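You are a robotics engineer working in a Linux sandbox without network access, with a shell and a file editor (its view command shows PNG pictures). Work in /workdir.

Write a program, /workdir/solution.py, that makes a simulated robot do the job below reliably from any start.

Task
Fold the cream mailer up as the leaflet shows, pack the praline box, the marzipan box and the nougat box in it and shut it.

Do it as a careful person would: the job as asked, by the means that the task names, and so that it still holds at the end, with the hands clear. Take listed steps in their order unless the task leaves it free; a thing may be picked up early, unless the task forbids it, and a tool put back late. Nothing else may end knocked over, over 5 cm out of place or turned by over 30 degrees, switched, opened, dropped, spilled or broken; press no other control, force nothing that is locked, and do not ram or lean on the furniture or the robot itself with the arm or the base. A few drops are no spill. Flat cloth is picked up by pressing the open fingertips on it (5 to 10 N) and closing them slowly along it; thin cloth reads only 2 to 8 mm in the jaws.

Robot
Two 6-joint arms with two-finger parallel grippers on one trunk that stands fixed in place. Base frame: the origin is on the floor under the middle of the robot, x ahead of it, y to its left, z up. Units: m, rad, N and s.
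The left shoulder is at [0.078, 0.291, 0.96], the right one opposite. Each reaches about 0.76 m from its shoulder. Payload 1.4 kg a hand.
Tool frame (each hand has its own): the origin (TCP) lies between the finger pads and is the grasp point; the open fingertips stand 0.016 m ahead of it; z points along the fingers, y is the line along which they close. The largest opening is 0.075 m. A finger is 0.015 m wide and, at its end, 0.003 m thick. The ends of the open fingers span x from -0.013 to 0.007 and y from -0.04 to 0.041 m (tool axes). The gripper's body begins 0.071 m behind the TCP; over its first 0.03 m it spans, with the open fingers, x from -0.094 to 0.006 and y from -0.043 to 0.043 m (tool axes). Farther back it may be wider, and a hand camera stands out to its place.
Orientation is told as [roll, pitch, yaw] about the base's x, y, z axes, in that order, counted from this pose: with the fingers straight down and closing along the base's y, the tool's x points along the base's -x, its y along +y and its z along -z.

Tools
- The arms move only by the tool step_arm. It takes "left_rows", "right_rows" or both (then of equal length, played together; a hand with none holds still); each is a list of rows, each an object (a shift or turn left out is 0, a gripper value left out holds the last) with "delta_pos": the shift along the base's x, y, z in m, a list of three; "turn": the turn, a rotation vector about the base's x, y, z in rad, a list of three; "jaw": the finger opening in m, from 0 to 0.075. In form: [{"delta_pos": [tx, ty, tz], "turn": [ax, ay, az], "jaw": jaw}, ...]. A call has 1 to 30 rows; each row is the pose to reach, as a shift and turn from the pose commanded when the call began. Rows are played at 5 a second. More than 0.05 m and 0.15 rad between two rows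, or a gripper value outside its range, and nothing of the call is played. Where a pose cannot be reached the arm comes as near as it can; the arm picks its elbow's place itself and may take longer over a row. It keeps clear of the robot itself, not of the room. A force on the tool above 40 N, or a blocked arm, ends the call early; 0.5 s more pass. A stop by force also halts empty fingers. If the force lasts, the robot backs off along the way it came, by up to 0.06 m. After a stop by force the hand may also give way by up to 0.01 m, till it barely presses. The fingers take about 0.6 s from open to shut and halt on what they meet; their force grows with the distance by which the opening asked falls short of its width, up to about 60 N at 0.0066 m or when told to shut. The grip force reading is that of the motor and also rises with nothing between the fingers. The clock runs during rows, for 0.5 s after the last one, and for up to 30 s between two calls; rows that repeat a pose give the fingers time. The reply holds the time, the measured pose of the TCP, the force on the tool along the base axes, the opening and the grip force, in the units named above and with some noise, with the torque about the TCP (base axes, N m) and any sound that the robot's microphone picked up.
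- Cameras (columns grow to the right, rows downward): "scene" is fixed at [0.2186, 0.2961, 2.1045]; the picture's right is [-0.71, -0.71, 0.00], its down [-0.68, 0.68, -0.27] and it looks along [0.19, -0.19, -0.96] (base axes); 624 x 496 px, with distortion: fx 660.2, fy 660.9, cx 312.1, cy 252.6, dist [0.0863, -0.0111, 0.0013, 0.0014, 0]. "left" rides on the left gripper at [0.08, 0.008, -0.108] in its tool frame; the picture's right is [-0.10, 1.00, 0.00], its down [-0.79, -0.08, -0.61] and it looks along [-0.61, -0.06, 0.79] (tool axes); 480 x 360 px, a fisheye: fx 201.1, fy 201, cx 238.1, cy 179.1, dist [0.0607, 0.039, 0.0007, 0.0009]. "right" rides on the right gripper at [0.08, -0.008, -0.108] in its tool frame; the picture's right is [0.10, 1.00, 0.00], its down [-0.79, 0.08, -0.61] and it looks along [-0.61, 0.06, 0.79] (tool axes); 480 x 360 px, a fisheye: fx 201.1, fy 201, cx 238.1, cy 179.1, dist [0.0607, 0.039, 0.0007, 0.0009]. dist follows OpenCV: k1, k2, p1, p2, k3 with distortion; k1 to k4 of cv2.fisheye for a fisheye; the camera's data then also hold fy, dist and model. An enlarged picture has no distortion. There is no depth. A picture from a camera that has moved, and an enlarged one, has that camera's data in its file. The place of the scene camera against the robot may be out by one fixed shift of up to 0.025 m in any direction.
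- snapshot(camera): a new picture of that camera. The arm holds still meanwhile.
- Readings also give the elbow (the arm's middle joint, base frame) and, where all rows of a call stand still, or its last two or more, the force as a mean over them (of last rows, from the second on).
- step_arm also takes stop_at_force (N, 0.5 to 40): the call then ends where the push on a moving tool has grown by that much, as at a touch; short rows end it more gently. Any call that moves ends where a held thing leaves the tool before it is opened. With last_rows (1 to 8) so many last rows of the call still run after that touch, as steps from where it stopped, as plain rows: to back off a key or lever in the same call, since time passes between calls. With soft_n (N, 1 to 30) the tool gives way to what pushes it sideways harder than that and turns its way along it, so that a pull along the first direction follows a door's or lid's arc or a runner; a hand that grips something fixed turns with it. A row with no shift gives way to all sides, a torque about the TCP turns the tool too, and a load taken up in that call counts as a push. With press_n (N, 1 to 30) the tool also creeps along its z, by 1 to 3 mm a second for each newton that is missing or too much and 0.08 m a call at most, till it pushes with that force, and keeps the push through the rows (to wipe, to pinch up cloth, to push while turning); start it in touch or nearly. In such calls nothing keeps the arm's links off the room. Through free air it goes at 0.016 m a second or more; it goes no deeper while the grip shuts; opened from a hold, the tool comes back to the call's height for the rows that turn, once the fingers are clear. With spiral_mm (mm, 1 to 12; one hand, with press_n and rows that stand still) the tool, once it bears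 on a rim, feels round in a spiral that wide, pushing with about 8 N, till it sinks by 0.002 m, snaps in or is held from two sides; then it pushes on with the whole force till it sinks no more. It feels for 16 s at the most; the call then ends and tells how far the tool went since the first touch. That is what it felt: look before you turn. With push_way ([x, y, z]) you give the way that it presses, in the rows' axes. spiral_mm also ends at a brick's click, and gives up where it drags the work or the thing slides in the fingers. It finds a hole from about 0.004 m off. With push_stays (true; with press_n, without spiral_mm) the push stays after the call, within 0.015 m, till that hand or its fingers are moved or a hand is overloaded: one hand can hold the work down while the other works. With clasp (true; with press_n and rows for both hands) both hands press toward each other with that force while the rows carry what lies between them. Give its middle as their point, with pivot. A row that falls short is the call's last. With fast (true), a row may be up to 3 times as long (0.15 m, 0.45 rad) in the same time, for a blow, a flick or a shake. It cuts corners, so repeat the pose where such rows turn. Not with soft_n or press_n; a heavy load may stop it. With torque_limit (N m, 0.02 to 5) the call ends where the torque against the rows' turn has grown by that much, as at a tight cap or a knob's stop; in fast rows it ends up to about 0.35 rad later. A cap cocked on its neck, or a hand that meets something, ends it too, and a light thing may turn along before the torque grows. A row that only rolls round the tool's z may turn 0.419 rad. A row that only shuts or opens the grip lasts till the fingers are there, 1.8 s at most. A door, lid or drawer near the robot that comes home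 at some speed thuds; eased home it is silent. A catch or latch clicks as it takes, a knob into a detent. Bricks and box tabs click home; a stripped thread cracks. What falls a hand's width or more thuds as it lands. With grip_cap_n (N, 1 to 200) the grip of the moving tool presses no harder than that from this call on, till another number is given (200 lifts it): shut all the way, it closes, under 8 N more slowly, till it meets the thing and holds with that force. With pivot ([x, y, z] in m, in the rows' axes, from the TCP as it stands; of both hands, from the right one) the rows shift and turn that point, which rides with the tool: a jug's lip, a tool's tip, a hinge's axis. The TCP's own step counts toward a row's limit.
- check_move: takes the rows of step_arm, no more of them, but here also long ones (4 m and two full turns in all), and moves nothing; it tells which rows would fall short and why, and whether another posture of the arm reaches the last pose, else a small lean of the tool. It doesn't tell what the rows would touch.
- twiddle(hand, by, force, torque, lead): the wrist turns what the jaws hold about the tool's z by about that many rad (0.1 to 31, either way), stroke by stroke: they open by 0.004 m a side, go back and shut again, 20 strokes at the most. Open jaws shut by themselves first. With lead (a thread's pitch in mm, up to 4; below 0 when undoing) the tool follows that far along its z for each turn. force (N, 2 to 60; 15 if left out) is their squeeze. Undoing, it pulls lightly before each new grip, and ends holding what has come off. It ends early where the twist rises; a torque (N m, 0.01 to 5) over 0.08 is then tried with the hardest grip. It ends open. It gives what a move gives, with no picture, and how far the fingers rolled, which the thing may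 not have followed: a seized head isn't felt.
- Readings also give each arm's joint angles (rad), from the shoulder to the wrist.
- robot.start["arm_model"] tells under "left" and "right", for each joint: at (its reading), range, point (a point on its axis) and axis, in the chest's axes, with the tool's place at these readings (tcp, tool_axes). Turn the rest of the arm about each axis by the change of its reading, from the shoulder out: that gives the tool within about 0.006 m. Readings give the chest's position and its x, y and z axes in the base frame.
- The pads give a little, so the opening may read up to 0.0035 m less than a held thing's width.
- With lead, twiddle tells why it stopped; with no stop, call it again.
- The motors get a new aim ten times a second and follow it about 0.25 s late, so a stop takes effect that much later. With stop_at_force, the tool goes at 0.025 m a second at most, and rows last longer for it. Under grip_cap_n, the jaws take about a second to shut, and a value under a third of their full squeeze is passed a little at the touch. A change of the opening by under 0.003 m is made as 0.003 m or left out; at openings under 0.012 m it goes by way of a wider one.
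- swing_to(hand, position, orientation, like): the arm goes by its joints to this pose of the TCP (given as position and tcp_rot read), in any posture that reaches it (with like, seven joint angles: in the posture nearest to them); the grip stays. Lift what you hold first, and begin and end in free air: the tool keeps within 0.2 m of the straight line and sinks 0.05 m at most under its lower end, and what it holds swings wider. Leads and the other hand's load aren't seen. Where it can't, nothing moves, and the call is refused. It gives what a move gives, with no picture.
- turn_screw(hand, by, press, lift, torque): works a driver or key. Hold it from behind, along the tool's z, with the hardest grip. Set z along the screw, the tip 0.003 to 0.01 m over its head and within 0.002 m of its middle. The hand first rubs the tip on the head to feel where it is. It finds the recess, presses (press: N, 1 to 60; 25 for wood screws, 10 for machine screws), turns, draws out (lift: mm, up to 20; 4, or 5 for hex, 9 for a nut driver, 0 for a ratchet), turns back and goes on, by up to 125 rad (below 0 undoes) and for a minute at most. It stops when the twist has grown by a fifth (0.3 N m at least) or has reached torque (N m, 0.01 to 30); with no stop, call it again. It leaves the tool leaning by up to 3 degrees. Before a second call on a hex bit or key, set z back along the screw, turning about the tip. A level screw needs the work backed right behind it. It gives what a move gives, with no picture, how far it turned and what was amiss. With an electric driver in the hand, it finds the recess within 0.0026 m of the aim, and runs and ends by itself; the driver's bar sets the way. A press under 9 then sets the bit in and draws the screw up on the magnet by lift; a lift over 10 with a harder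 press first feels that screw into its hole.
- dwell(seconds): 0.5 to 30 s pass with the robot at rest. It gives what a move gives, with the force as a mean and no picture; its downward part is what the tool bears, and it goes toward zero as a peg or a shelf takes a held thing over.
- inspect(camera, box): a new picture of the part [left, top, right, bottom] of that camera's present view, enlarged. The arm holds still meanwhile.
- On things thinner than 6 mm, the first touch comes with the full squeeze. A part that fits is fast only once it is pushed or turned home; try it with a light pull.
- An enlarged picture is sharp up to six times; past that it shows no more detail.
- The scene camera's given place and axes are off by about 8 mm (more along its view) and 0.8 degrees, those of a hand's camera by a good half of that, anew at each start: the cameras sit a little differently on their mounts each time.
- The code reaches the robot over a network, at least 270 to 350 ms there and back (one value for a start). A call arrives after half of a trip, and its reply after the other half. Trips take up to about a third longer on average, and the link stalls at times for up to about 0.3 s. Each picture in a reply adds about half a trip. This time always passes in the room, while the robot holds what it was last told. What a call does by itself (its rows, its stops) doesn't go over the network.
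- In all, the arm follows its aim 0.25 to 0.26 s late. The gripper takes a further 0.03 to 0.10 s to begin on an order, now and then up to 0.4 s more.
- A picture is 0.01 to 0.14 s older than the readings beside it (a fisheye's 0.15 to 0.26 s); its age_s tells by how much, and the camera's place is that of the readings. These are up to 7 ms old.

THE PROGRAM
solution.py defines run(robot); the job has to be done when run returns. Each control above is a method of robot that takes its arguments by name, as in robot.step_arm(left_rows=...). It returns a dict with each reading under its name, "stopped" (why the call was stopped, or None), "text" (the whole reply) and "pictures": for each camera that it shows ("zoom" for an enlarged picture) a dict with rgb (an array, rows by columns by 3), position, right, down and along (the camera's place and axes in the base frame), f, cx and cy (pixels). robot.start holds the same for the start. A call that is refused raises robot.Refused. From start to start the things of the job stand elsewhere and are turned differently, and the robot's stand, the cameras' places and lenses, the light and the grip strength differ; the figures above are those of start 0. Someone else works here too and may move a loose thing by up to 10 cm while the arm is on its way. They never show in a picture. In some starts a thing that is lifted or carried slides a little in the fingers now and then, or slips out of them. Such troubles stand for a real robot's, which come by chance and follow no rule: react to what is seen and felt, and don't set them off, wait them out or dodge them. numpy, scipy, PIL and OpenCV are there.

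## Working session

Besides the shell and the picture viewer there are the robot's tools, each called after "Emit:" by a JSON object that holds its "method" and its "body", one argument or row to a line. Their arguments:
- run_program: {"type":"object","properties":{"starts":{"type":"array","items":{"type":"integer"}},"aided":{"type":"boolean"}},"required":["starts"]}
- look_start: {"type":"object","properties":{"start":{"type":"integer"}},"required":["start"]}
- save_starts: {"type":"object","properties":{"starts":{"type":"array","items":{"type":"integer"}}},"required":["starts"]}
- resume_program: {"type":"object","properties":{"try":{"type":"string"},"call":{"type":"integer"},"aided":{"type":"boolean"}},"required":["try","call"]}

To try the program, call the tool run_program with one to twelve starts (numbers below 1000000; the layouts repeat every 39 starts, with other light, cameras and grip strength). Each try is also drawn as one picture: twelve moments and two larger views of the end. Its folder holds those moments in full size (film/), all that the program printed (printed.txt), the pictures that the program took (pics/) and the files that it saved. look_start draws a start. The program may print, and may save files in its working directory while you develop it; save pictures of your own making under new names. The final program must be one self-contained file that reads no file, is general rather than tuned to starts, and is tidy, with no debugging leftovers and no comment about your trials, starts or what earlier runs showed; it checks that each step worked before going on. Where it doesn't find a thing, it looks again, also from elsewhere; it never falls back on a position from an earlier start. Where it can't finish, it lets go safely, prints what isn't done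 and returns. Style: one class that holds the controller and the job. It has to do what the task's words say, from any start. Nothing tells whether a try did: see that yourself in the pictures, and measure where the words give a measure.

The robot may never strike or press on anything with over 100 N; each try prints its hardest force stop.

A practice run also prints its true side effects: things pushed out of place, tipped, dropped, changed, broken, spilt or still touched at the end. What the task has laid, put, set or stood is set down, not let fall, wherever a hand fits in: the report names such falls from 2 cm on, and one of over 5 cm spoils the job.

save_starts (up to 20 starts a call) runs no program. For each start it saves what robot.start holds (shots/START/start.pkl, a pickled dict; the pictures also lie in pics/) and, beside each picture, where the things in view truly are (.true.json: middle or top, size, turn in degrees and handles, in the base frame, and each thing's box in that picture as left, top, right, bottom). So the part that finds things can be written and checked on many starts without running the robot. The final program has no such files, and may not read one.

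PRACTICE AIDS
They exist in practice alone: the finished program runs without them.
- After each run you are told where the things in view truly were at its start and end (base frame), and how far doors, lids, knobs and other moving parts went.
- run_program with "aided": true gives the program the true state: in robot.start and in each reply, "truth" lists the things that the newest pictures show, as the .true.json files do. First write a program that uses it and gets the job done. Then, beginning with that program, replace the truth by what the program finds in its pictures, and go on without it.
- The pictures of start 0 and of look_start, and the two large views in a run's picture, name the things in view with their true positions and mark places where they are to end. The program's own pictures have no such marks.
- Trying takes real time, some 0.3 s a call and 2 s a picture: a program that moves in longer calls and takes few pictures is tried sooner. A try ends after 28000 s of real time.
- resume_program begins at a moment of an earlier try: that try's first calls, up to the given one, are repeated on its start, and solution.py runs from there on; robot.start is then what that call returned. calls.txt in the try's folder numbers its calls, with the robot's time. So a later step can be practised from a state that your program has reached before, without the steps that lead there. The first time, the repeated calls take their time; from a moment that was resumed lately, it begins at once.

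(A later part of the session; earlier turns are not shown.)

```bash
cd /workdir; sed -n 520,1001p dev/job.py
```

```text
            for _ in range(3):
                miss, *nudged = [((pixels(change + d, points) - found) * normal).sum(1)
                                 for d in np.r_[np.zeros((1, 6)), np.eye(6) * 1e-5]]
                jac, weight = (nudged - miss) / 1e-5, clear / (1 + (miss / scale) ** 2) ** 2 / scale ** 2 / 6
                change -= np.linalg.solve(jac * weight @ jac.T + np.diag(prior), jac @ (weight * miss) + prior * change)
        self.lens[hand] = seated(change)
        return np.mean(clear & (np.abs(miss) < 1))

    def edge_points(self, rots, shifts, eye, pick=slice(None)):
        """The cut edges on the faces that the eye sees, with their directions along and out of the card."""
        rot = rots[EDGE_PANEL[pick]]
        points, along, out = (np.einsum("nij,nj->ni", rot, a[pick]) for a in (EDGE_POINT, EDGE_ALONG, EDGE_OUT))
        points += shifts[EDGE_PANEL[pick]]
        face = rot[:, :, 2] * np.sign(np.einsum("ni,ni->n", rot[:, :, 2], eye - points))[:, None]
        return points + HALF_CARD * face, along, out, face

    @staticmethod
    def crossings(rots, shifts, eye, points):
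        """For each panel and point, how far along the line from the eye to the point the panel is met."""
        origin = np.einsum("kji,kj->ki", rots, eye - shifts)[:, None]
        rays = np.einsum("kji,nj->kni", rots, points - eye)
        far = -origin[..., 2] / np.where(np.abs(rays[..., 2]) < 1e-9, 1e-9, rays[..., 2])
        inside = covered(MASKS, origin[..., :2] + far[..., None] * rays[..., :2], np.arange(len(rots))[:, None])
        return np.where(inside & (far > 0), far, np.inf)

    def match_edges(self, view, state, reach):
        rots, shifts = self.frames(state)
        points, along, out, _ = self.edge_points(rots, shifts, view["place"])
        met = self.crossings(rots, shifts, view["place"], points)
        met[EDGE_PANEL, np.arange(len(points))] = np.inf
        seen = project(view, points)
        normal = unit((project(view, points + 0.001 * along) - seen)[:, ::-1] * (1, -1))
        side = ((project(view, points + 0.001 * out) - seen) * normal).sum(1)
        normal *= np.sign(side)[:, None]
        rows, cols = view["rgb"].shape[:2]
        pick = np.flatnonzero((met.min(0) > 0.99) & (seen > 3).all(1) & (seen < (cols - 4, rows - 4)).all(1)
                              & (np.abs(side) > 0.12))
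        if len(pick) == 0:
            return pick, seen[pick], normal[pick], 0
        steps = np.arange(-reach - 2, reach + 2.1, 0.5)
        line = sample(view["smooth"], seen[pick, None] + steps[:, None] * normal[pick, None])
        blue, steps, index = line[..., 2], steps[2:-2], np.arange(len(pick))
        drop = blue[:, :-4] - blue[:, 4:]
        pale = (blue[:, :-4] + 4) / (line[:, :-4, 0] + 8) > 0.5
        strength = drop / (blue[:, :-4] + 15) * pale
        best = np.clip(np.argmax(strength * np.exp(-0.5 * (steps / (reach + 1)) ** 2), 1), 1, len(steps) - 2)
        for _ in range(2):
            best = np.clip(best + np.argmax([drop[index, best + d] for d in (-1, 0, 1)], 0) - 1, 1, len(steps) - 2)
        a, b, c = (drop[index, best + d] for d in (-1, 0, 1))
        offset = steps[best] + 0.5 * np.clip(0.5 * (a - c) / np.minimum(a - 2 * b + c, -1e-3), -1, 1)
        good = strength[index, best] > 0.12
        return pick[good], (seen[pick] + offset[:, None] * normal[pick])[good], normal[pick][good], len(pick)

    def edge_system(self, view, state, match):
        """Distances of the model's edges from the matched ones in pixels, and their derivatives."""
        pick, found, normal, _ = match
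        rots, shifts = self.frames(state)
        points = self.edge_points(rots, shifts, view["place"], pick)[0]
        seen = project(view, points)
        slope = np.stack([((project(view, points + d) - seen) * normal).sum(1) for d in np.eye(3) * 1e-5], 1) / 1e-5
        jac = np.zeros((len(pick), len(state)))
        jac[:, PLACE] = np.c_[slope[:, :2], np.cross(points - shifts[0], slope)[:, 2]]
        for k, name in enumerate(NAMES[1:], 1):
            hinge = rots[k] @ np.r_[PANELS[name][1], 0] / 1000 + shifts[k]
            axis = rots[k] @ np.r_[PANELS[name][2], 0]
            jac[:, FOLD.start + k] = np.cross(points - hinge, slope) @ axis * CARRIES[k][EDGE_PANEL[pick]]
        jac[:, ARM[view["hand"]]] = -np.c_[np.cross(points - view["place"], slope), slope] @ view["twists"]
        return ((seen - found) * normal).sum(1), jac

    def camera_twists(self, view, state):
        place, axes = self.camera_pose(view, state)
        moved = [self.camera_pose(view, state + d) for d in np.eye(len(state))[ARM[view["hand"]]] * 1e-4]
        return np.array([np.r_[cv2.Rodrigues(r @ axes.T)[0].ravel(), p - place] for p, r in moved]).T / 1e-4

    def loosen(self, shift=0.0, yaw=0.0, **folds):
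        """Allow for what may have moved since the last picture, in mm and degrees."""
        spread = np.zeros(len(self.state))
        spread[PLACE] = shift / 1000, shift / 1000, np.radians(yaw)
        self.cov += np.diag(spread ** 2)

    def track(self, views, reaches=(8, 5, 3, 2, 2)):
        """Refine the whole estimate on these pictures; gives the share of the expected edges that fit."""
        mean, cov = self.state.copy(), self.cov.copy()
        for view in views:
            block = np.arange(len(mean))[ARM[view["hand"]]]
            mean[block[15:]] = cov[block[15:]] = cov[:, block[15:]] = 0
            cov[block, block] += (ARM_SPREAD * np.where(np.arange(21) < 15, 0.02, 1)) ** 2
        state, prior = mean.copy(), np.linalg.inv(cov)
        for reach in reaches:
            for view in views:
                view["place"], view["axes"] = self.camera_pose(view, state)
                view["twists"] = self.camera_twists(view, state)
            matches, scale = [self.match_edges(view, state, reach) for view in views], max(reach / 4, 0.6)
            for _ in range(3):
                info, pull, misses = prior.copy(), prior @ (state - mean), []
                for view, match in zip(views, matches):
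                    view["place"], view["axes"] = self.camera_pose(view, state)
                    miss, jac = self.edge_system(view, state, match)
                    weight = 1 / (1 + (miss / scale) ** 2) ** 2 / (2.5 * scale) ** 2
                    info += jac.T * weight @ jac
                    pull += jac.T @ (weight * miss)
                    misses.append(miss)
                state -= np.linalg.solve(info, pull)
        self.state, self.cov = state, np.linalg.inv(info)
        return (np.abs(np.concatenate(misses)) < 1).sum() / max(1, sum(match[3] for match in matches))

    def top_view(self, view, height, pitch):
        """The picture as a map of the level plane at this height, and where the map is seen."""
        xs, ys = np.arange(0.06, 0.86, pitch), np.arange(-0.56, 0.72, pitch)
        points = np.stack(np.broadcast_arrays(xs[None], ys[:, None], height), -1)
        pixels, rays = project(view, points), unit(points - view["place"])
        rows, cols = view["rgb"].shape[:2]
        seen = (rays @ view["axes"][:, 2] > 0.35) & (rays[..., 2] < -0.3)
        seen &= (pixels > 1).all(-1) & (pixels < (cols - 2, rows - 2)).all(-1)
        return sample(view["smooth"], pixels), seen, points

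    def search_blank(self, view):
        """Best match of the blank's outline with the pale card on the wood: score and place."""
        pitch, size = 0.005, 65
        colour, seen, points = self.top_view(view, TABLE, pitch)
        pale = np.log((colour[..., 2] + 6) / (colour[..., 0] + 6))
        seen &= colour.max(-1) > 60
        if seen.sum() < 2000:
            return 0.0, np.zeros(3)
        low, high = np.percentile(pale[seen], (20, 85))
        middle = low + max(0.5 * (high - low), 0.3)
        evidence = np.float32(np.clip((pale - middle) / 0.15, -1, 1) * seen)
        evidence = cv2.copyMakeBorder(evidence, size, size, size, size, cv2.BORDER_CONSTANT)
        offsets = np.stack(np.meshgrid(*[np.arange(-size, size + 1) * pitch] * 2), -1)
        best = (0.0, np.zeros(3))
        for yaw in np.radians(np.arange(-180, 180, 4)):
            card = np.uint8(covered(BLANK, offsets @ turn(UP * yaw)[:2, :2]))
            around = cv2.dilate(card, np.ones((11, 11))) - card
            rim = card - cv2.erode(card, np.ones((11, 11)))
            inside = cv2.matchTemplate(evidence, np.float32((card + 2 * rim) / (card + 2 * rim).sum()), cv2.TM_CCORR)
            outside = cv2.matchTemplate(evidence, np.float32(around / around.sum()), cv2.TM_CCORR)
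            score = np.maximum(inside, 0) * np.maximum(-outside, 0)
            row, col = np.unravel_index(score.argmax(), score.shape)
            if score[row, col] > best[0]:
                best = (float(score[row, col]), np.r_[points[row, col, :2], yaw])
        return best

    # ---- keeping clear ----

    def scene(self, folds):
        """The panels' frames, were these creases at these angles."""
        state = self.state.copy()
        for name, angle in folds.items():
            state[FOLD][NAMES.index(name)] = np.radians(angle)
        return self.frames(state)

    def body(self, hand, q, jaw):
        """Points on the hand and the forearm."""
        place, axes = self.true_pose(hand, q)
        joints = self.forward(hand, q)[2]
        centres = np.r_[np.linspace(joints[2], joints[3], 6), joints[4:]]
        return np.r_[place + (HAND + jaw * HAND_SIDE) @ axes.T, (centres[:, None] + 0.042 * BALL).reshape(-1, 3)]

    def obstacle(self, hand):
        return cKDTree(self.body(hand, self.last[hand]["q"], self.last[hand]["jaw"]))

    def room(self, points, scene, touch, other):
        """The least spare distance in mm. touch tells, by panel, how much of the fingers may meet it."""
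        rots, shifts = scene
        reach = np.r_[(TIP[2] - HAND[:, 2]) * 1000, np.full(len(points) - len(HAND), 1e3)]
        local = (points - shifts[:, None]) @ rots
        gaps = np.hypot(look_up(GAPS, local, np.arange(len(NAMES))[:, None]) / 2, local[..., 2] * 1000) - 5
        for name in touch.keys() & NAMES:
            gaps[NAMES.index(name), reach < touch[name]] = np.inf
        spare = [gaps.min(), (points[reach >= touch.get("table", 0), 2].min() - TABLE) * 1000 - 4]
        for centre, yaw, half in self.blocks:
            spare.append((np.abs((points - centre) @ turn(UP * yaw)) - half).max(1).min() * 1000 - 8)
        if other is not None:
            spare.append(other.query(points[::2], distance_upper_bound=0.06)[0].min() * 1000 - 22)
        return min(spare)

    def slack(self, hand, q):
        """How far the joints are from their stops, on a scale like that of the room."""
        limits = self.chain[hand]["limits"]
        return 70 * (np.minimum(q - limits[:, 0], limits[:, 1] - q) - (0.1, 0.1, 0.2, 0.08, 0.15, 0.08)).min()

    def rehearse(self, hand, aims, other=None):
        """The spare room at each aim, up to the first that cannot be taken, and the arm's points there."""
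        q, spares, bodies = self.chain[hand]["rest"], [], []
        for aim in aims:
            place = aim["point"] - aim["axes"] @ aim["at"]
            glove = place + (HAND + aim["jaw"] * HAND_SIDE) @ aim["axes"].T
            if aim["axes"][2, 2] > 0.35 or self.room(glove, aim["scene"], aim.get("touch", {}), other) < 0:
                break
            q, possible = self.joints_for(hand, place, aim["axes"], q)
            if not possible or self.slack(hand, q) < 0:
                break
            points = self.body(hand, q, aim["jaw"])
            spare = self.room(points, aim["scene"], aim.get("touch", {}), other)
            if spare < 0:
                break
            spares.append(min(spare, self.slack(hand, q), 12))
            bodies.append(points)
        return spares, bodies

    def go_to(self, hand, aim):
        """Bring the hand to the aim through free air, by the first way that is clear."""
        place, axes = self.true_pose(hand, self.last[hand]["q"])
        scene, other, best = self.scene({}), self.obstacle(OTHER[hand]), (-np.inf, None)
        for rise, fall in ((0, 0), (0, 0.06), (0.06, 0), (0.06, 0.06), (0, 0.13), (0.13, 0), (0.13, 0.13), (0.2, 0.2)):
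            way = [dict(point=place + axes @ TIP + rise * UP)] * (rise > 0)
            way += [dict(aim, point=aim["point"] + fall * UP, swing=True)] + [aim] * (fall > 0)
            try:
                rows = self.plan(hand, way, 30)[1:]
            except GiveUp:
                continue
            spares = [self.room(self.body(hand, row["q"], row["jaw"]), scene, {}, other) for row in rows]
            score = np.minimum(np.array(spares) - np.minimum(np.arange(len(rows)), np.arange(len(rows))[::-1]).clip(0, 3) * 3, 0).sum()
            if score > best[0]:
                best = (score, way)
            if score == 0:
                break
        return self.travel({hand: best[1] or [dict(aim, swing=True)]})

    def park(self, hand):
        """Stand off to the hand's own side, with the camera on the mailer."""
        side = 1 if hand == "left" else -1
        for ahead, aside, height, lean in ((-0.03, 0.19, 0.12, 12), (-0.03, 0.2, 0.16, 25), (0.02, 0.21, 0.16, 0), (-0.06, 0.25, 0.2, 30)):
            point = np.r_[self.state[PLACE][:2] + (ahead, side * aside), TABLE + height]
            aim = dict(point=point, axes=turn(np.radians([-side * 22, -lean, 0])) @ DOWNWARD, at=TIP, jaw=0.075, scene=self.scene({}))
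            if self.rehearse(hand, [aim])[0]:
                return self.go_to(hand, aim)
        raise GiveUp(f"the {hand} hand finds no place to look from")

    # ---- ways of handling the card ----

    def course(self, *stops, step=8):
        """Crease angles in small steps from the present ones through the stops."""
        path = [{name: self.fold(name) for stop in stops for name in stop}]
        for stop in stops:
            start = path[-1]
            count = int(np.ceil(max(abs(angle - start[name]) for name, angle in stop.items()) / step))
            path += [{name: angle + (stop.get(name, angle) - angle) * (i + 1) / count for name, angle in start.items()}
                     for i in range(count)]
        return path

    def at_rest(self, path):
        """Where the creases spring back to after this course."""
        rests = {}
        for name in path[0]:
            rest, angles = self.rests[name], [folds[name] for folds in path]
            for far in sorted((min(angles), max(angles)), key=angles.index):
                if abs(far - rest) > ELASTIC:
                    way = np.sign(far - rest)
                    start = rest if rest * way < 0 else 0.0
                    rest = way * max(way * rest, way * (start + KEPT * (far - way * ELASTIC - start)))
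            rests[name] = rest
        return rests

    def effort(self, name, aim, folds, rests, press):
        """The force and torque at a pinch that hold the creases bent and press the floor on the table."""
        (rots, shifts), point, rows, wanted = aim["scene"], aim["point"], [], []
        for k in np.flatnonzero(CARRIES[1:, NAMES.index(name)]) + 1:
            hinge, axis = rots[k] @ HINGES[k] + shifts[k], rots[k] @ AXES[k]
            rows.append(np.r_[np.cross(axis, point - hinge), axis] / 0.01)
            bent = folds.get(NAMES[k], self.fold(NAMES[k])) - rests.get(NAMES[k], self.rests[NAMES[k]])
            wanted.append(SPRING[k] * np.radians(bent) / 0.01)
        on_floor = np.block([[rots[0].T, np.zeros((3, 3))], [np.cross(rots[0].T, point - shifts[0]), rots[0].T]])
        spread = np.array([2, 2, 2, 0.25, 0.5, 0.15])
        rows = np.r_[rows, on_floor / spread[:, None], np.eye(6)[3:] / 0.4]
        return np.linalg.lstsq(rows, np.r_[wanted, 0, 0, -press / spread[2], np.zeros(6)])[0]

    @staticmethod
    def pinches(name):
        """Ways to pinch a panel: the fingertips' spot and the tool's axes on the flat blank."""
        _, hinge, axis, outline = PANELS[name]
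        outline, mask = np.array(outline) / 1000, MASKS[NAMES.index(name)]
        centre, out = (outline.min(0) + outline.max(0)) / 2, np.array([-axis[1], axis[0]])
        for angle in np.arange(-105, 106, 7.5):
            into = -turn(UP * np.radians(angle)) @ np.r_[out, 0]
            across = np.cross(UP, into)
            for share in (0, -0.14, 0.14, -0.28, 0.28):
                line = centre + across[:2] * share * np.ptp(outline @ across[:2]) - np.outer(np.arange(120) / 1000, into[:2])
                spot = line[np.argmin(covered(mask, line))] + 0.021 * into[:2]
                if covered(mask, spot + 0.008 * BALL[:, :2]).all() and (spot - np.array(hinge) / 1000) @ out > 0.018:
                    for side in (1, -1):
                        yield np.r_[spot, 0], np.c_[side * across, np.cross(into, side * across), into]

    @staticmethod
    def on_panel(name, grasp, scene, jaw=0.0, back=0.0, **more):
        """An aim that rides with a panel, `back` behind the grasp along the fingers."""
        (spot, grip), rot, shift = grasp, scene[0][NAMES.index(name)], scene[1][NAMES.index(name)]
        return dict(point=rot @ (spot - back * grip[:, 2]) + shift, axes=rot @ grip, at=TIP, jaw=jaw, scene=scene,
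                    touch={name: 75}, **more)

    def find_hold(self, hand, bodies, scenes, spots, name="floor"):
        """Aims for pressing the card down with the shut fingers, clear of the other arm's way, or None."""
        other, best = cKDTree(np.concatenate(bodies + [self.obstacle(OTHER[hand]).data])), (-np.inf, None)
        touch = {name: 8, "table": 8}
        for spot in spots:
            point = self.world(np.r_[spot, 4.0])
            bearing = np.arctan2(*(point - self.chain[hand]["points"][0])[1::-1])
            for lean, side, heading in HOLD_WAYS:
                cost = np.linalg.norm(np.subtract(spot, spots[0])) / 8 + max(0, np.hypot(lean, side) - 12) / 2.5
                if 12 - cost <= best[0]:
                    continue
                axes = turn(UP * bearing) @ turn(np.radians([side, -lean, 0])) @ turn(UP * np.radians(heading)) @ DOWNWARD
                aim = dict(point=point, axes=axes, at=TIP, jaw=0.0, touch=touch)
                aims = [dict(aim, scene=scene) for scene in scenes[::-1]] + [dict(aim, point=point + h * UP, scene=scenes[0]) for h in (0.02, 0.05)]
                spares = self.rehearse(hand, aims, other)[0]
                if len(spares) == len(aims) and min(spares) - cost > best[0]:
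                    best = (min(spares) - cost, aim)
        return best[1]

    def press(self, hand, aim, force):
        self.go_to(hand, dict(aim, point=aim["point"] + 0.05 * UP))
        self.move({hand: [dict(aim, point=aim["point"] + 0.01 * UP), dict(aim, load=np.r_[-force * UP, 0, 0, 0], pace=4)]}, 15)

    def let_go(self, *hands):
        """Take pressing fingers off the card."""
        tips = {hand: place + axes @ TIP for hand in hands for place, axes in [self.pose(hand)]}
        self.move({hand: [dict(point=tip + 0.004 * UP), dict(point=tip + 0.05 * UP)] for hand, tip in tips.items()}, 15)

    def plan_pinch(self, hands, name, path, least=None, other=None):
        """Ways to lead the creases along the course by this panel, the farthest and roomiest first."""
        scenes, found = [self.scene(folds) for folds in path], []
        for hand in hands:
            for grasp in self.pinches(name):
                aims = [self.on_panel(name, grasp, scenes[0], OPEN, back) for back in (0, 0.022, 0.045)]
                aims += [self.on_panel(name, grasp, scene, 0.003) for scene in scenes]
                spares, bodies = self.rehearse(hand, aims, other)
                if len(spares) - 3 >= (least or len(path)):
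                    found.append((len(spares) - 3, min(spares[:-1]) + np.mean(spares), hand, grasp, bodies))
        for count, _, hand, grasp, bodies in sorted(found, key=lambda way: way[:2], reverse=True)[:10]:
            rest = self.scene(self.at_rest(path[:count]))
            spares, more = self.rehearse(hand, [self.on_panel(name, grasp, rest, OPEN, back) for back in (0, 0.022, 0.045)], other)
            if len(spares) == 3:
                yield hand, grasp, path[:count], bodies + more, scenes[:count:3] + [scenes[count - 1]]

    def plan_bend(self, hands, name, path, least=None):
        for hand, grasp, path, bodies, scenes in self.plan_pinch(hands, name, path, least):
            hold = self.find_hold(OTHER[hand], bodies, scenes, FLOOR_SPOTS)
            if hold:
                return hand, grasp, hold, path
        return None

    def pinch(self, hand, name, grasp):
        self.go_to(hand, self.on_panel(name, grasp, self.scene({}), OPEN, 0.045))
        self.glance(hand)
        scene = self.scene({})
        self.steer(hand, [self.on_panel(name, grasp, scene, OPEN, back) for back in (0.045, 0)], pace=12)
        self.move({hand: [self.on_panel(name, grasp, scene, 0.008, rows=3, ease=True), self.on_panel(name, grasp, scene, rows=4)]}, trimmed=True)
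        self.held[hand] = name, grasp

    def lead(self, hand, path, press=0.0, hold=0):
        """Lead the creases along the course by the pinched panel."""
        (name, grasp), aims = self.held[hand], []
        for count, folds in enumerate(path, 1):
            aim = self.on_panel(name, grasp, self.scene(folds), folds=folds)
            aims.append(dict(aim, load=self.effort(name, aim, folds, self.at_rest(path[:count]), press)))
        self.rests.update(self.at_rest(path))
        return self.move({hand: aims + [dict(aims[-1], rows=2 + 5 * hold)]}, 10)

    def release(self, hand):
        """Ease the creases back to where they rest, and let go."""
        name, grasp = self.held[hand]
        self.lead(hand, self.course({NAMES[k]: self.rests[NAMES[k]] for k in np.flatnonzero(CARRIES[1:, NAMES.index(name)]) + 1}))
        scene = self.scene({})
        self.move({hand: [self.on_panel(name, grasp, scene, OPEN, rows=4), self.on_panel(name, grasp, scene, OPEN, 0.045)]}, 12)
        del self.held[hand]

    def bend(self, name, plan, press=0.0, hold=0):
        """Pinch the panel, lead it along the course while the other hand holds the floor, and ease it back."""
        hand, grasp, holder, path = plan
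        self.press(OTHER[hand], holder, 12)
        self.pinch(hand, name, grasp)
        self.lead(hand, path, press, hold)
        self.peak(hand, name, path[-1])
        self.release(hand)
        self.let_go(OTHER[hand])

    # ---- sliding the flat blank ----

    def leeway(self, places):
        """For each place of the blank, how far it keeps from the things round it, in mm."""
        points = (EDGE_POINT[::4, 0] + 1j * EDGE_POINT[::4, 1]) * np.exp(1j * places[:, 2:]) + places[:, :2] @ [[1], [1j]]
        spare = (points.real.mean(1) - self.table_edge - 0.02) * 1000
        for centre, yaw, half in self.blocks:
            near = (points - centre[:2] @ [1, 1j]) * np.exp(-1j * yaw)
            spare = np.minimum(spare, np.maximum(np.abs(near.real) - half[0], np.abs(near.imag) - half[1]).min(1) * 1000)
        return spare

    def route(self, goal):
        """Places in small steps from the blank's present one to the goal, round what is in the way."""
        start, best = self.state[PLACE].copy(), (np.inf, None)
        start[2] = goal[2] + (start[2] - goal[2] + np.pi) % (2 * np.pi) - np.pi
        parts = np.linspace(0, 1, 13)[1:, None]
        for *shift, share in [(0, 0, 0.5)] + list(product(np.arange(-0.12, 0.121, 0.04), np.arange(-0.08, 0.161, 0.04), (0, 0.25, 0.5, 0.75, 1))):
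            via = np.r_[(start[:2] + goal[:2]) / 2 + shift, start[2] + share * (goal[2] - start[2])]
            places = np.r_[[start], start + parts * (via - start), via + parts * (goal - via)]
            length = np.cumsum(np.r_[0, np.linalg.norm(np.diff(places, axis=0) * (1, 1, 0.15), axis=1)])
            if length[-1] < best[0]:
                spare = self.leeway(places)
                cost = length[-1] + 0.02 * np.maximum(min(25, spare[0], spare[-1]) - 3 - spare, 0).max()
                steps = np.linspace(0, length[-1], 2 + int(length[-1] / 0.012))
                if cost < best[0]:
                    best = (cost, np.array([np.interp(steps, length, column) for column in places.T]).T)
        return best[1]

    def slide(self, places, force=8.0):
        """Press the blank with both hands and draw it along as many of the places as they can follow."""
        spots = np.stack(np.meshgrid(np.arange(-0.2, 0.21, 0.02), np.arange(-0.1, 0.27, 0.02)), -1).reshape(-1, 2)
        spots = spots[covered(BLANK, spots[:, None] + 0.016 * BALL[:, :2]).all(1)] @ [1, 1j]
        turns, middles = np.exp(1j * places[:, 2:]), places[:, :2] @ [[1], [1j]]
        tracks = spots * turns + middles
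        tracks += SLIP * (tracks - tracks[0])
        under = (tracks - middles) / turns
        astray = ~covered(BLANK, np.stack([under.real, under.imag], -1)[:, :, None] + 0.01 * BALL[:, :2]).all(-1)
        strain = {}
        for hand in HANDS:
            far = np.abs(tracks - self.chain[hand]["points"][0][:2] @ [1, 1j])
            strain[hand] = np.max([(far - 0.44) / 0.16, (0.32 - far) / 0.08, astray * 2.0,
                                   (max(0.28, self.table_edge + 0.02) + 0.03 - tracks.real) / 0.03], 0)
        apart = tracks[:, :, None] - tracks[:, None]
        worst = np.maximum(np.maximum(strain["left"][:, :, None], strain["right"][:, None]),
                           np.maximum((0.25 - np.abs(apart)) / 0.07, (0.2 - apart.imag) / 0.08))
        worst = np.maximum.accumulate(worst)
        count = np.sum(worst.min((1, 2)) < 1)
        if count < 2:
            raise GiveUp("the hands cannot both reach the blank")
        picks, ways = np.unravel_index(worst[count - 1].argmin(), worst.shape[1:]), {}
        for hand, pick in zip(HANDS, picks):
            track = np.c_[tracks[:count, pick].real, tracks[:count, pick].imag, np.full(count, TABLE + 0.004)]
            ways[hand] = [dict(point=point, axes=self.leant(hand, point), at=TIP, jaw=0.0,
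                               load=np.r_[force * (0.4 * unit(step) - UP), 0, 0, 0])
                          for point, step in zip(track, np.gradient(track, axis=0) + 1e-9)]
        for hand in sorted(HANDS, key=lambda hand: -self.obstacle(OTHER[hand]).query(ways[hand][0]["point"] + 0.1 * UP)[0]):
            self.go_to(hand, dict(ways[hand][0], point=ways[hand][0]["point"] + 0.04 * UP, load=np.zeros(6)))
        self.move({hand: [dict(way[0], point=way[0]["point"] + 0.01 * UP, load=np.zeros(6), rows=3),
                          dict(way[0], load=np.r_[-force * UP, 0, 0, 0], rows=4)] for hand, way in ways.items()})
        self.move({hand: way + [dict(way[-1], rows=2), dict(way[-1], load=np.r_[-force * UP, 0, 0, 0], rows=2)]
                   for hand, way in ways.items()})
        self.let_go(*HANDS)
        self.state[PLACE] = places[count - 1]

    def leant(self, hand, point):
        """Fingers down, with the wrist leant toward the shoulder by as much as the distance asks."""
        way = point - self.chain[hand]["points"][0]
        lean = np.interp(np.hypot(*way[:2]), (0.4, 0.48, 0.62), (0, 8, 36))
        return turn(UP * np.arctan2(way[1], way[0])) @ turn(np.radians([0, -lean, 0])) @ DOWNWARD

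    def by_flap(self, name, axes, far, height, jaw=28, force=(0, 0), **more):
        """An aim for the outer fingertip, so far out from a flat flap's crease and so high."""
        _, hinge, axis, _ = PANELS[name]
        out = np.array([-axis[1], axis[0], 0.0])
        return self.aim(np.array([hinge[0], outer_edge(name)[1], height]) + far * out, axes, jaw,
                        force[0] * out + force[1] * UP, at=(0, jaw / 2 * np.sign(axes[:, 1] @ out), 16), **more)

    def lift_by_edge(self, hand, name, axes, push):
        """Press one fingertip against a flat flap's cut edge and raise the flap by friction."""
        reach = outer_edge(name)[0]
        self.move({hand: [self.by_flap(name, axes, reach + 7, 25), self.by_flap(name, axes, reach + 7, 0, force=(0, -3), pace=5),
                          self.by_flap(name, axes, reach + 7, 0, force=(0, -3), rows=2),
                          self.by_flap(name, axes, reach, 0, force=(-push, -4), rows=5)]})
        hinge, out, angle, extra = self.by_flap(name, axes, 0, 1.5), self.basis() @ (-PANELS[name][2][1], 0, 0), 0, 1.5
        for _ in range(9):
            goal, way = angle + 14, angle + 7
            aim = self.by_flap(name, axes, reach * cosd(goal), 1 + reach * sind(goal), rows=3, force=(
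                -push * cosd(way) - extra * sind(way), -push * sind(way) + extra * cosd(way)))
            if not self.move({hand: [aim]}):
                break
            place, rot = self.pose(hand)
            offset = (place + rot @ aim["at"] - hinge["point"]) * 1000
            angle = np.degrees(np.arctan2(offset[2] - 2, offset @ out))
            extra = np.clip(extra + (goal - angle - 3) / 10, 0.5, 4.5)
            self.peak(hand, name, {name: angle})
            if angle > 43 or np.hypot(offset[2], offset @ out) < reach - 9:
                break
        angle = np.clip(angle, 20, 55)
        self.move({hand: [self.by_flap(name, axes, (reach + 3) * cosd(angle), (reach + 3) * sind(angle), rows=3),
                          self.by_flap(name, axes, reach + 8, 35)]}, 10)

    def tip_up_aims(self, name, axes, last=6):
        """Aims that get one finger under a slightly raised flap and push it up."""
        reach = outer_edge(name)[0]
        return [self.by_flap(name, axes, far, height, 50, pace=6) for far, height in
                ((reach + 8, 30), (reach + 5, 8), (38, 14), (21, 23), (last, 27), (40, 22), (50, 25), (55, 70))]
```

```bash
cd /workdir; cat dev/exp.py; cat solution.py; cat dev/dry.py; cat dev/log.py; cat runs/021_start12/solution.py
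```

```text
import sys, pickle, time, glob
sys.path.insert(0,'/workdir/dev')
from job import *
import job
np.set_printoptions(precision=1,suppress=True,linewidth=170)
def short(n): return ''.join(w[0] for w in n.replace('cream mailer','').split()).upper() if n!='cream mailer' else 'M'
def jobname(n): return n.replace('cream mailer ','').replace('wall top','top').replace(' wall','').replace('lid wing','wing').replace(' flap','')
g=lambda v:','.join(f'{x:.0f}' for x in v)
class Proxy:
    def __init__(s,robot,J): s._r=robot; s._J=J; s.start=robot.start; s.Refused=robot.Refused
    def __getattr__(s,name):
        def call(**kw):
            J=s._J; J.calls+=1; r=getattr(s._r,name)(**kw); J.take(r)
            with open('log.pkl','ab') as f: pickle.dump(dict(call=J.calls,name=name,reply={k:v for k,v in r.items() if k!='pictures'},state=J.state.copy(),cov=J.cov.astype(np.float32) if name=='snapshot' else None,lens=J.lens,sent=dict(J.sent),last=dict(J.last),T=dict(J.T),reading={k:v for k,v in J.reading.items() if k not in('pictures','text','truth','arm_model')},tag=J.tag,all={k:v for k,v in J.__dict__.items() if k not in('robot','reading')}|dict(reading={k:v for k,v in J.reading.items() if k!='pictures'})),f)
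            return r
        return call
class X(MailerJob):
    dry=False
    def draw(s,*a): pass
    def __init__(s,robot,resume=None):
        s.calls=0; s.T={}; s.tag=''
        if isinstance(resume,tuple):
            d=glob.glob(f'/workdir/runs/{resume[0]}_*')[0]; e=[e for e in readlog(d+'/log.pkl') if e['call']==resume[1]][0]
            s.fill(robot); s.__dict__.update(e['all']); s.robot=Proxy(robot,s)
            if e['name'] not in('snapshot','inspect'): s.reading=e['reply']
        elif resume:
            s.fill(robot); s.__dict__.update(pickle.load(open(resume,'rb'))); s.robot=Proxy(robot,s)
        else:
            super().__init__(Proxy(robot,s)); s.take(robot.start)
    def fill(s,robot):
        MailerJob.__init__(s,type('R',(),dict(start=pickle.load(open('/workdir/shots/12/start.pkl','rb')))))
    def true_place(s):
        m=s.T['cream mailer']; return np.r_[m['centre'][:2],np.radians(m['yaw'])]
    def glance(s,h):
        s.snap(h); s.cheat()
    def cheat(s):
        if s.dry: return
        if not hasattr(s,'offset'): s.offset=s.state[PLACE]-s.true_place()
        s.use_truth()
        if 'cream mailer' in s.fresh: s.state[PLACE]=s.true_place()+s.offset
    def look(s,tag='look'):
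        for h in HANDS: s.park(h)
        for h in HANDS: s.glance(h)
        if not s.dry: print(f'#{s.calls}',tag,f"{s.reading['clock']:.0f}s",s.truth())
    def peak(s,h,name,folds): s.show([h],f'peak {g(folds.values())}')
    def take(s,r):
        s.fresh={t['name'] for t in r.get('truth',[])}
        s.T.update({t['name']:t for t in r.get('truth',[])})
    def mark(s,name):
        s.tag=name; d={k:v for k,v in s.__dict__.items() if k!='robot'}; d['reading']={k:v for k,v in s.reading.items() if k!='pictures'}
        pickle.dump(d,open(f'{name}.pkl','wb')); print(f'[{name} call {s.calls}]')
    def truth(s):
        m=s.T.get('cream mailer')
        return ((f"{m['centre'][0]*1000:.0f},{m['centre'][1]*1000:.0f},{m['yaw']:.0f}"+(f" tilt{m['tilt']}" if m['tilt'] else '')) if m else '')+' '+' '.join(f"{short(n)}={t['now']:.0f}{'' if n in s.fresh else '?'}" for n,t in s.T.items() if 'now' in t and abs(t['now'])>1.4)
    def show(s,hands=HANDS,tag=''):
        L=s.reading; o=f"{tag} {L['clock']:.0f}s"
        for h in hands:
            p,R=s.pose(h); at=s.last[h]['at']; pd,Rd=s.true_pose(h,s.last[h]['q'])
            o+=f" {h[0]}={g(s.local(p+R@at))} e={g((p+R@at-pd-Rd@at)@s.basis()*1000)} r={np.degrees(np.linalg.norm(turn_of(R@Rd.T))):.0f} F={','.join(f'{x:.1f}' for x in s.force(h)@s.basis())} w={L[h+'_width']*1000:.0f}"
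        ex=[l for l in L['text'].split('\n') if l and not l.startswith(('left_','right_','left joints','right joints','clock','chest'))]
        print(f'#{s.calls}',o,L['stopped'] or '',ex or '','|',s.truth())
    def go(s,left=None,right=None,tag='',quiet=False,free=False,**kw):
        ways={h:(w if isinstance(w,list) else [w]) for h,w in(('left',left),('right',right)) if w is not None}
        ok=s.travel(ways,**kw) if free else s.move(ways,**kw)
        if not quiet or not ok: s.show(ways,tag)
        return ok
    def st(s,h,aims,tag='',**kw):
        ok=s.steer(h,aims,**kw); s.show([h],tag+f' trim{g(s.trim[h]*1000)}'); return ok
    def use_truth(s):
        for n,t in s.T.items():
            if 'now' in t and n in s.fresh and jobname(n) in NAMES: s.state[FOLD.start+NAMES.index(jobname(n))]=np.radians(t['now']); s.rests[jobname(n)]=s.rests[jobname(n)] if any(CARRIES[NAMES.index(jobname(n)),NAMES.index(v[0])] for v in s.held.values()) else t['now']
    def zoom(s,p,half):
        if not hasattr(s,'cam'): s.cam={k:v for k,v in s.snap('scene').items() if k not in('rgb','smooth')}
        c=s.cam; P=s.world(np.array(p,float)); u=project(c,P); r=half/1000/np.linalg.norm(P-c['place'])*c['f']
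        s.robot.inspect(camera='scene',box=[int(max(0,u[0]-r)),int(max(0,u[1]-r*.8)),int(min(623,u[0]+r)),int(min(495,u[1]+r*.8))])
def base(p,yaw=0,pitch=0,roll=0,**kw):
    return dict(point=np.array(p,float),axes=Rotation.from_euler('zyx',[yaw,pitch,roll],degrees=True).as_matrix()@DOWNWARD,**kw)
def readlog(f):
    out=[]
    with open(f,'rb') as h:
        while True:
            try: out.append(pickle.load(h))
            except EOFError: return out

def desc(J,name,p):
    if not p: return 'NONE'
    h,gr,hold,path=p; o=h[0]
    for f in (path[0],path[-1]):
        a=J.on_panel(name,gr,J.scene(f)); z=-a['axes'][:,2]@J.basis(); o+=f" [{g(f.values())}] up={g(z*100)}"
    return o+f" hold {g(J.local(hold['point'])[:2])} lean {np.degrees(np.arccos(-hold['axes'][2,2])):.0f}"

def why(J,h,aim,other=None):
    """which limit binds for this aim"""
    place=aim['point']-aim['axes']@aim['at']; q,ok=J.joints_for(h,place,aim['axes'],J.chain[h]['rest']); P=J.body(h,q,aim['jaw']); rots,shifts=aim['scene']; touch=aim.get('touch',{})
    reach=np.r_[(TIP[2]-HAND[:,2])*1000,np.full(len(P)-len(HAND),1e3)]; loc=(P-shifts[:,None])@rots
    gaps=np.hypot(look_up(GAPS,loc,np.arange(len(NAMES))[:,None])/2,loc[...,2]*1000)-5; D={}
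    part=lambda i:'arm' if i>=len(HAND) else g(HAND[i]*1000)
    for k,n in enumerate(NAMES):
        x=np.where(reach<touch.get(n,0),99,gaps[k]); D[n+'@'+part(x.argmin())]=x.min()
    x=np.where(reach>=touch.get('table',0),(P[:,2]-TABLE)*1000-4,99); D['table@'+part(x.argmin())]=x.min()
    for i,(c,yaw,half) in enumerate(J.blocks):
        x=(np.abs((P-c)@turn(UP*yaw))-half).max(1)*1000-8; D[f'block{i}@'+part(x.argmin())]=x.min()
    lim=J.chain[h]['limits']; x=70*(np.minimum(q-lim[:,0],lim[:,1]-q)-(0.1,0.1,0.2,0.08,0.15,0.08)); D[f'joint{x.argmin()}']=x.min() if ok else -99
    if other is not None: D['other']=other.query(P)[0].min()*1000-22
    return ' '.join(f'{k}={v:.0f}' for k,v in sorted(D.items(),key=lambda x:x[1])[:3])
import sys, re; sys.path.insert(0,'/workdir/dev')
from exp import *
def run(robot):
    J=X(robot,('037',55)); A=J.attitude; E='right wing'; J.cheat(); c,yaw,_=J.blocks[1]; J.blocks[1:2]=[(c,yaw,np.array([.12,.07,.008])),(c,yaw,np.array([.098,.038,.029]))]
    ax=J.within_reach('right',(100,181,30),A(0,10,-14),.2); ax2=J.within_reach('right',(50,181,30),A(0,14,-10),.2); W=J.tip_up_aims(E,ax2); print(g(-100*ax[:,2]),g(-100*ax2[:,2]))
    B=[J.body('right',J.reach('right',a['point']-a['axes']@a['at'],a['axes'],J.chain['right']['rest']),.05) for a in W]
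    H=J.find_hold('left',B,[J.scene({})],[(-50,181),(-35,181),(-65,181)],'lid'); print(J.local(H['point']),np.degrees(np.arccos(-H['axes'][2,2])))
    J.press('left',H,18); J.go_to('right',J.by_flap(E,ax,63,25)); J.track([J.snap('right')]); J.offset=J.state[PLACE]-J.true_place()
    for push in(8,9,7):
        J.move({'left':[dict(H,load=np.r_[-18*UP,0,0,0])]})
        J.lift_by_edge('right',E,ax,push); J.glance('right'); print(J.truth())
        if J.dry or J.fold(E)>14: break
    else: return
    W=J.tip_up_aims(E,ax2,-6); J.st('right',W[:2],'low'); J.go(None,W[2:5],trimmed=True,tag='up'); J.go(None,W[5:],quiet=True)
    if J.dry: J.set_folds({E:44}); J.rests[E]=44
    J.let_go('left'); J.look(); J.mark('wing')
    path=J.course({'back':35,'lid':0,E:25},{'back':70,E:5},{'back':100,E:0},{'back':162,'lid':-62,E:-15},step=6)
    p=J.plan_bend(['right'],E,path,least=22); print(desc(J,E,p))
    if not p: return
    h,gr,H,path=p
    J.press('left',H,12); J.pinch(h,E,gr); J.show(); J.mark('pinched')
    for i in range(0,len(path),4):
        ok=J.lead(h,path[i:i+4],5); J.show([h],g(path[i:i+4][-1].values())+' ff '+g(J.last[h]['load'][:3]@J.basis())); J.snap('left')
        if not ok: return
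    J.draw(); J.zoom((0,40,50),200)
    J.release(h); J.let_go('left'); J.look(); J.mark('back')
import sys, os, pickle, types, runpy
sys.path.insert(0,'/workdir/dev')
import exp, job
from exp import *
from scipy.spatial import cKDTree
from plot import Plot, save
def cloud(w):
    F=[]
    for z in np.r_[16:-30:-3,-30:-65:-6]:
        xs=np.interp(z,[-54,-49,-40,-21,16],[-96,-75,-57,-39,-7]); t=np.interp(z,[-64,-50,-40,-11,16],[24,22,18.6,6.6,2])
        for x in np.linspace(xs,6.5,max(3,int((6.5-xs)/5))):
            for s in(1,-1): F+=[(x,s*w/2,z),(x,s*(w/2+t),z)]
    B=[(x,y,z) for x in np.linspace(-96,6,14) for y in np.linspace(-43,43,12) for z in(-58,-72,-85) if z!=-72 or abs(y)>42 or x in(-96,6)]
    B+=[(-44+29*np.cos(a),29*np.sin(a),z) for a in np.arange(0,6.28,.3) for z in np.arange(-85,-200,-8)]
    B+=[(x,y,-125) for x in np.arange(-15,75,6) for y in(-7,7)]+[(85+x,y,-115+z) for x in(-16,0,16) for y in(-22,0,22) for z in(-16,0,16)]
    return np.array(F+B)/1000
def panel_cloud(k):
    uv=np.stack(np.meshgrid(np.arange(-230,230,3.),np.arange(-130,290,3.)),-1).reshape(-1,2)/1000; uv=uv[covered(MASKS[k],uv)]; return np.c_[uv,0*uv[:,0]]
PC=[panel_cloud(k) for k in range(len(NAMES))]
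def body(J,h,row):
    p,R=J.true_pose(h,row['q']); C=cloud(row['jaw']*1000); pts=J.forward(h,row['q'])[2]
    arm=np.concatenate([np.linspace(pts[i],pts[i+1],8) for i in(1,2,3)]); return p+C@R.T,C,arm
SHOTS=[]
def draw(J,title=''):
    rots,shifts=J.frames(); P=[Plot(-260,260,-10,300,400,gx=50,title=title+' u-z'),Plot(-220,300,-10,300,400,gx=50,title='v-z'),Plot(-260,260,-150,160,400,gx=50,title='u-v')]; ax=[[0,2],[1,2],[0,1]]
    for p,a in zip(P,ax):
        for k,n in enumerate(NAMES): p.line(J.local(np.c_[np.array(PANELS[n][3])/1000,np.zeros(len(PANELS[n][3]))]@rots[k].T+shifts[k])[:,a],6,True)
        for i,h in enumerate(HANDS):
            W,_,arm=body(J,h,J.last[h]); p.dots(J.local(W)[:,a],i,.6); p.line(J.local(arm)[:,a],i,t=2)
    SHOTS.extend(P); save(SHOTS[-15:],3)
class Fake:
    class Refused(Exception): pass
    def __init__(s,start): s.start=start; s.clock=0
    def reply(s):
        J=s.J; r=dict(clock=s.clock,stopped=None,text='')
        for h in HANDS:
            q=J.last[h]['q']; p,R=J.forward(h,q)[:2]
            r.update({h+'_position':p,h+'_tcp_rot':Rotation.from_matrix(R@DOWNWARD).as_euler('xyz'),h+'_joint angles':np.insert(q,2,0),h+'_width':max(J.jaw[h],0.002),h+'_ft_force':np.zeros(3),h+'_wrist_torque':np.zeros(3),h+'_grip_force':0})
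        return r
    def step_arm(s,**kw):
        for h in HANDS:
            rows=kw.get(h+'_rows')
            if rows:
                P=np.array([[0,0,0]]+[r['delta_pos'] for r in rows]); Q=Rotation.from_rotvec([[0,0,0]]+[r['turn'] for r in rows])
                a=np.linalg.norm(np.diff(P,axis=0),axis=1).max(); b=(Q[1:]*Q[:-1].inv()).magnitude().max(); n=len(rows)
                if a>0.048 or b>0.145: print('   !! ROW TOO LONG',h,round(a,3),round(b,3))
        s.clock+=n*.2+.85; return s.reply()
    def dwell(s,seconds): s.clock+=seconds; return s.reply()
def install(start):
    L=pickle.load(open('/workdir/dev/layouts.pkl','rb'))[start%39]; m=L['cream mailer']; st=pickle.load(open(f'/workdir/shots/{start%39}/start.pkl','rb')); F=Fake(st)
    init=X.__init__
    def new(s,robot,resume=None):
        init(s,robot,resume); s.robot=F; F.J=s; s.dry=True; F.clock=0
        if not resume: s.state[PLACE]=*m['centre'][:2],np.radians(m['yaw']); s.T=dict(L)
    X.__init__=new
    def snap(s,c): F.clock+=.6; return dict(hand=c)
    X.snap=snap; X.track=lambda s,*a,**k:1.0; X.seat_camera=X.track; X.zoom=X.use_truth=lambda s,*a,**k:None; X.search_blank=lambda s,v:(1.0,s.state[PLACE].copy())
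    X.mark=lambda s,n:print(f'[{n}] {F.clock:.0f}s'); X.draw=draw; X.show=lambda s,*a:None
    move=X.move
    def checked(s,ways,pace=30,trimmed=False,**kw):
        plans={h:s.plan(h,a,pace) for h,a in ways.items()}; n=max(map(len,plans.values())); worst={}; state=s.state.copy()
        def note(k,d,i):
            if d<worst.get(k,(1e9,))[0]: worst[k]=(d,i)
        for i in range(1,n):
            rows={h:plans[h][min(i,len(plans[h])-1)] if h in plans else s.last[h] for h in HANDS}
            for h in plans:
                for name,a in rows[h].get('folds',{}).items(): state[FOLD.start+NAMES.index(name)]=np.radians(a)
            rots,shifts=s.frames(state); B={h:body(s,h,rows[h]) for h in HANDS}
            Cm={h:body(s,h,dict(rows[h],q=s.inverse(h,*s.command(h,rows[h]),rows[h]['q'])[0])) if np.abs(rows[h]['load']).max()>3 else B[h] for h in HANDS}
            note('cmd hands',cKDTree(Cm['left'][0]).query(Cm['right'][0])[0].min()*1000-10,i)
            note('hands',cKDTree(B['left'][0]).query(B['right'][0])[0].min()*1000-20,i)
            note('arms',min(cKDTree(B['left'][2]).query(B['right'][2])[0].min()-0.08,cKDTree(B['left'][2]).query(B['right'][0])[0].min()-.04,cKDTree(B['right'][2]).query(B['left'][0])[0].min()-.04)*1000-20,i)
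            for h in HANDS:
                W,C,arm=B[h]; far=C[:,2]<-0.006; T=cKDTree(W[far])
                if h in plans:
                    note(h+' table',(W[far,2].min()-TABLE)*1000-8,i); lim=s.chain[h]['limits']; d=np.minimum(rows[h]['q']-lim[:,0],lim[:,1]-rows[h]['q']); d[2]-=.15; note(f'{h} joint{d.argmin()}',d.min()*100-6,i)
                    low=W[W[:,2]<0.93]
                    if len(low): note(h+' platform',(low[:,0].min()-0.14)*1000,i)
                for k,name in enumerate(NAMES):
                    if not any(name in a.get('touch',{}) for a in ways.get(h,[])) and (h in plans): note(f'{h}~{name}',T.query(PC[k]@rots[k].T+shifts[k],distance_upper_bound=.02)[0].min()*1000-5,i)
        bad={k:v for k,v in worst.items() if v[0]<0}
        if bad:
            fr=[f for f in __import__('traceback').extract_stack() if f.name not in('go','st','steer','travel','checked','<module>','_run_code','run_path','_run_module_code')][-2:]
            print('  ',' '.join(f'{f.name}:{f.lineno}' for f in fr),f'({n-1} rows)',', '.join(f'{k} {d:.0f}@{i}' for k,(d,i) in bad.items()))
        return move(s,ways,pace,trimmed,**kw)
    X.move=checked
    return F
if __name__=='__main__':
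    F=install(int(sys.argv[1]) if len(sys.argv)>1 else 4); os.makedirs('/tmp/dry',exist_ok=True); os.chdir('/tmp/dry')
    runpy.run_path('/workdir/solution.py')['run'](F); print('dry time',round(F.clock))
import sys; sys.path.insert(0,'/workdir/dev')
from replay import *
# usage: log.py run first last [pics]
d,L=load(sys.argv[1]); a,b=int(sys.argv[2]),int(sys.argv[3]); ims=[]; hands=[h for h in HANDS if h[0] in (sys.argv[4] if len(sys.argv)>4 else 'lr')]
for e in L:
    if not a<=e['call']<=b: continue
    J=job_at(d,e,X); J.fresh=set(e['T'])
    if e['name']=='step_arm':
        J.reading=dict(J.reading,**e['reply']); o=''
        for h in hands:
            p,R=J.pose(h); q=J.read_joints(h); qs=J.inverse(h,*e['sent'][h],q)[0]; at=e['last'][h]['at']; pd,Rd=J.true_pose(h,e['last'][h]['q'])
            Lv=J.leverage(h,dict(q=q,at=at)); F=np.linalg.lstsq(Lv[:,:3]/np.sqrt(STIFFNESS)[:,None],(qs-q)*np.sqrt(STIFFNESS),rcond=None)[0]@J.basis()
            o+=f" {h[0]}={g(J.local(p+R@at))} aim={g(J.local(pd+Rd@at))} F={F.round(1)} w={J.reading[h+'_width']*1000:.0f}"
        print(e['call'],o,J.truth())
    elif e['name']=='snapshot' and e['cam'] in HANDS:
        v=J.make_view(e['cam'],picture(e)); ims.append(overlay(J,v,2,title=str(e['call'])))
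    elif e['name']=='inspect': ims.append(np.ascontiguousarray(picture(e)['rgb'])); cv2.putText(ims[-1],str(e['call']),(4,14),0,.5,(255,255,0),1,cv2.LINE_AA)
if ims: sheet(ims,min(3,len(ims)),560)
import sys, re; sys.path.insert(0,'/workdir/dev')
from exp import *
def cal(J):
    A=J.attitude
    J.go(base([0.35,0.2,0.96],0,0,swing=True),base([0.3,-0.35,0.98],swing=True),quiet=True,free=True)
    V=[J.snap('left')]; sc,J.state[PLACE]=J.search_blank(V[0])
    x,y,_=J.state[PLACE]
    for p,yaw,pitch,roll in(((0.03,0.03,0.85),-45,0,-10),((0.02,0,0.82),0,-25,15),((0.0,-0.03,0.84),30,5,0)):
        J.go(base(np.array(p)+[x,y,0],yaw,pitch,roll,swing=True),quiet=True,free=True); V.append(J.snap('left'))
    o=[J.seat_camera('left',V)]+[J.track([v],(24,16,10,6,4,2.5,2)) for v in V]
    J.go(J.aim((-60,0,90),A(-80,-10,-20),swing=True),quiet=True,free=True); o.append(J.track([J.snap('left')]))
    J.go(J.aim((-170,0,120),A(0,-10,-10),swing=True),quiet=True,free=True)
    V=[]
    for p,ax in(((90,0,110),A(0,20,-15)),((90,-20,80),A(80,20,-15)),((110,70,70),A(0,50,-15)),((130,60,60),A(10,15,-20))):
        J.go(right=J.aim(p,ax,75,swing=True),quiet=True,free=True); V.append(J.snap('right'))
    o+=[J.seat_camera('right',V)]+[J.track([v],(24,16,10,6,4,2.5,2)) for v in V]
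    print(np.round(o,2)*100,J.state[PLACE]*[1000,1000,57.3],J.truth(),J.lag['left']*1000,J.lag['right']*1000)
def run(robot):
    J=X(robot); A=J.attitude
    cal(J); J.mark('cal')
    come,work,leave=J.edge_lift((85,82),(1,0),52.2,A(0,16,-28),65,'right back ear',6,1.5)
    H=A(-60,-20,-5)
    J.go([J.aim((-35,82,60),H,0,swing=True)]+J.hold("left",(-35,82),H),come,tag='hold')
    J.go(right=work[:2],tag='edge'); J.st('right',work[2:8],tries=0); J.st('right',work[8:],trimmed=True); J.go(right=leave)
    J.use_truth(); J.snap('right')
    H=A(-88,-10,-24); G=A(0,56,-10)
    J.go([J.aim((-35,82,40)),J.aim((-10,-3,40),H)]+J.hold('left',(-10,-3),H),[J.aim((165,92,50),G,0)],tag='floor'); J.snap('left'); J.snap('right')
    J.mark('ear')
    J.st('right',[J.aim((140,92,9),pace=10)],'low'); J.go(right=J.aim((98,92,4),pace=6),tag='under',trimmed=True); J.snap('right')
    def way(b0,b1):
        W=[]
        for b in np.arange(b0+5,b1+1,5):
            rot,shift=J.panel('back',{'back':b})
            p=rot@(np.interp(b,(0,10,30),(98,92,77)),np.interp(b,(30,60),(92,96)),np.interp(b,(0,10,30,90),(3,0,-9,-8)))+shift
            W.append(J.aim(p,A(0,np.interp(b,(20,60),(56,74)),-10),force=rot@(0,0,3.5),folds={'back':b}))
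        return W
    for b0,b1 in((0,15),(15,35),(35,60),(60,90)):
        J.st('right',way(b0,b1),str(b1),tries=0,trimmed=b0>0); J.zoom((60,80,50),150); J.snap('left')
    J.go(right=[dict(a,load=np.zeros(6)) for a in way(50,80)[::-1]]+[J.aim((170,95,60),folds={'back':68})],tag='back'); J.snap('right')
    P=A(20,25,-45)
    J.go(right=[J.aim((170,0,80),P),J.aim((115,-10,70))],tag='front'); J.use_truth(); J.snap('right'); J.zoom((60,80,50),150)
    J.mark('wall')
    W=[J.on_panel('right back ear',np.array([124,84,4.]),np.eye(3),{'right back ear':e}) for e in(75,60,45,30,15,0,-15,-28)]
    for w in W: del w['axes']
    W[0]['folds']=W[1]['folds']={}
    J.st('right',W[:6],'flat'); J.st('right',W[6:],'neg',trimmed=True); J.draw(); J.zoom((60,80,50),150); J.snap('right')
    J.go(right=[J.aim((135,20,50),folds={'right back ear':0}),J.aim((190,40,70),A(0,60,-15)),J.aim((160,95,45),A(0,70,-10))],tag='round'); J.snap('right')
    J.st('right',way(50,110),'over',chunk=4); J.draw(); J.zoom((60,80,50),150); J.snap('left')
    J.go(right=[dict(a,load=np.zeros(6)) for a in way(70,100)[::-1]]+[J.aim((170,85,60),folds={'back':88})],tag='back')
    J.go(right=J.aim((170,0,120),A(0,25,-15),30),tag='rest'); J.use_truth(); J.snap('right'); J.zoom((40,80,60),200)
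    J.mark('back')
```

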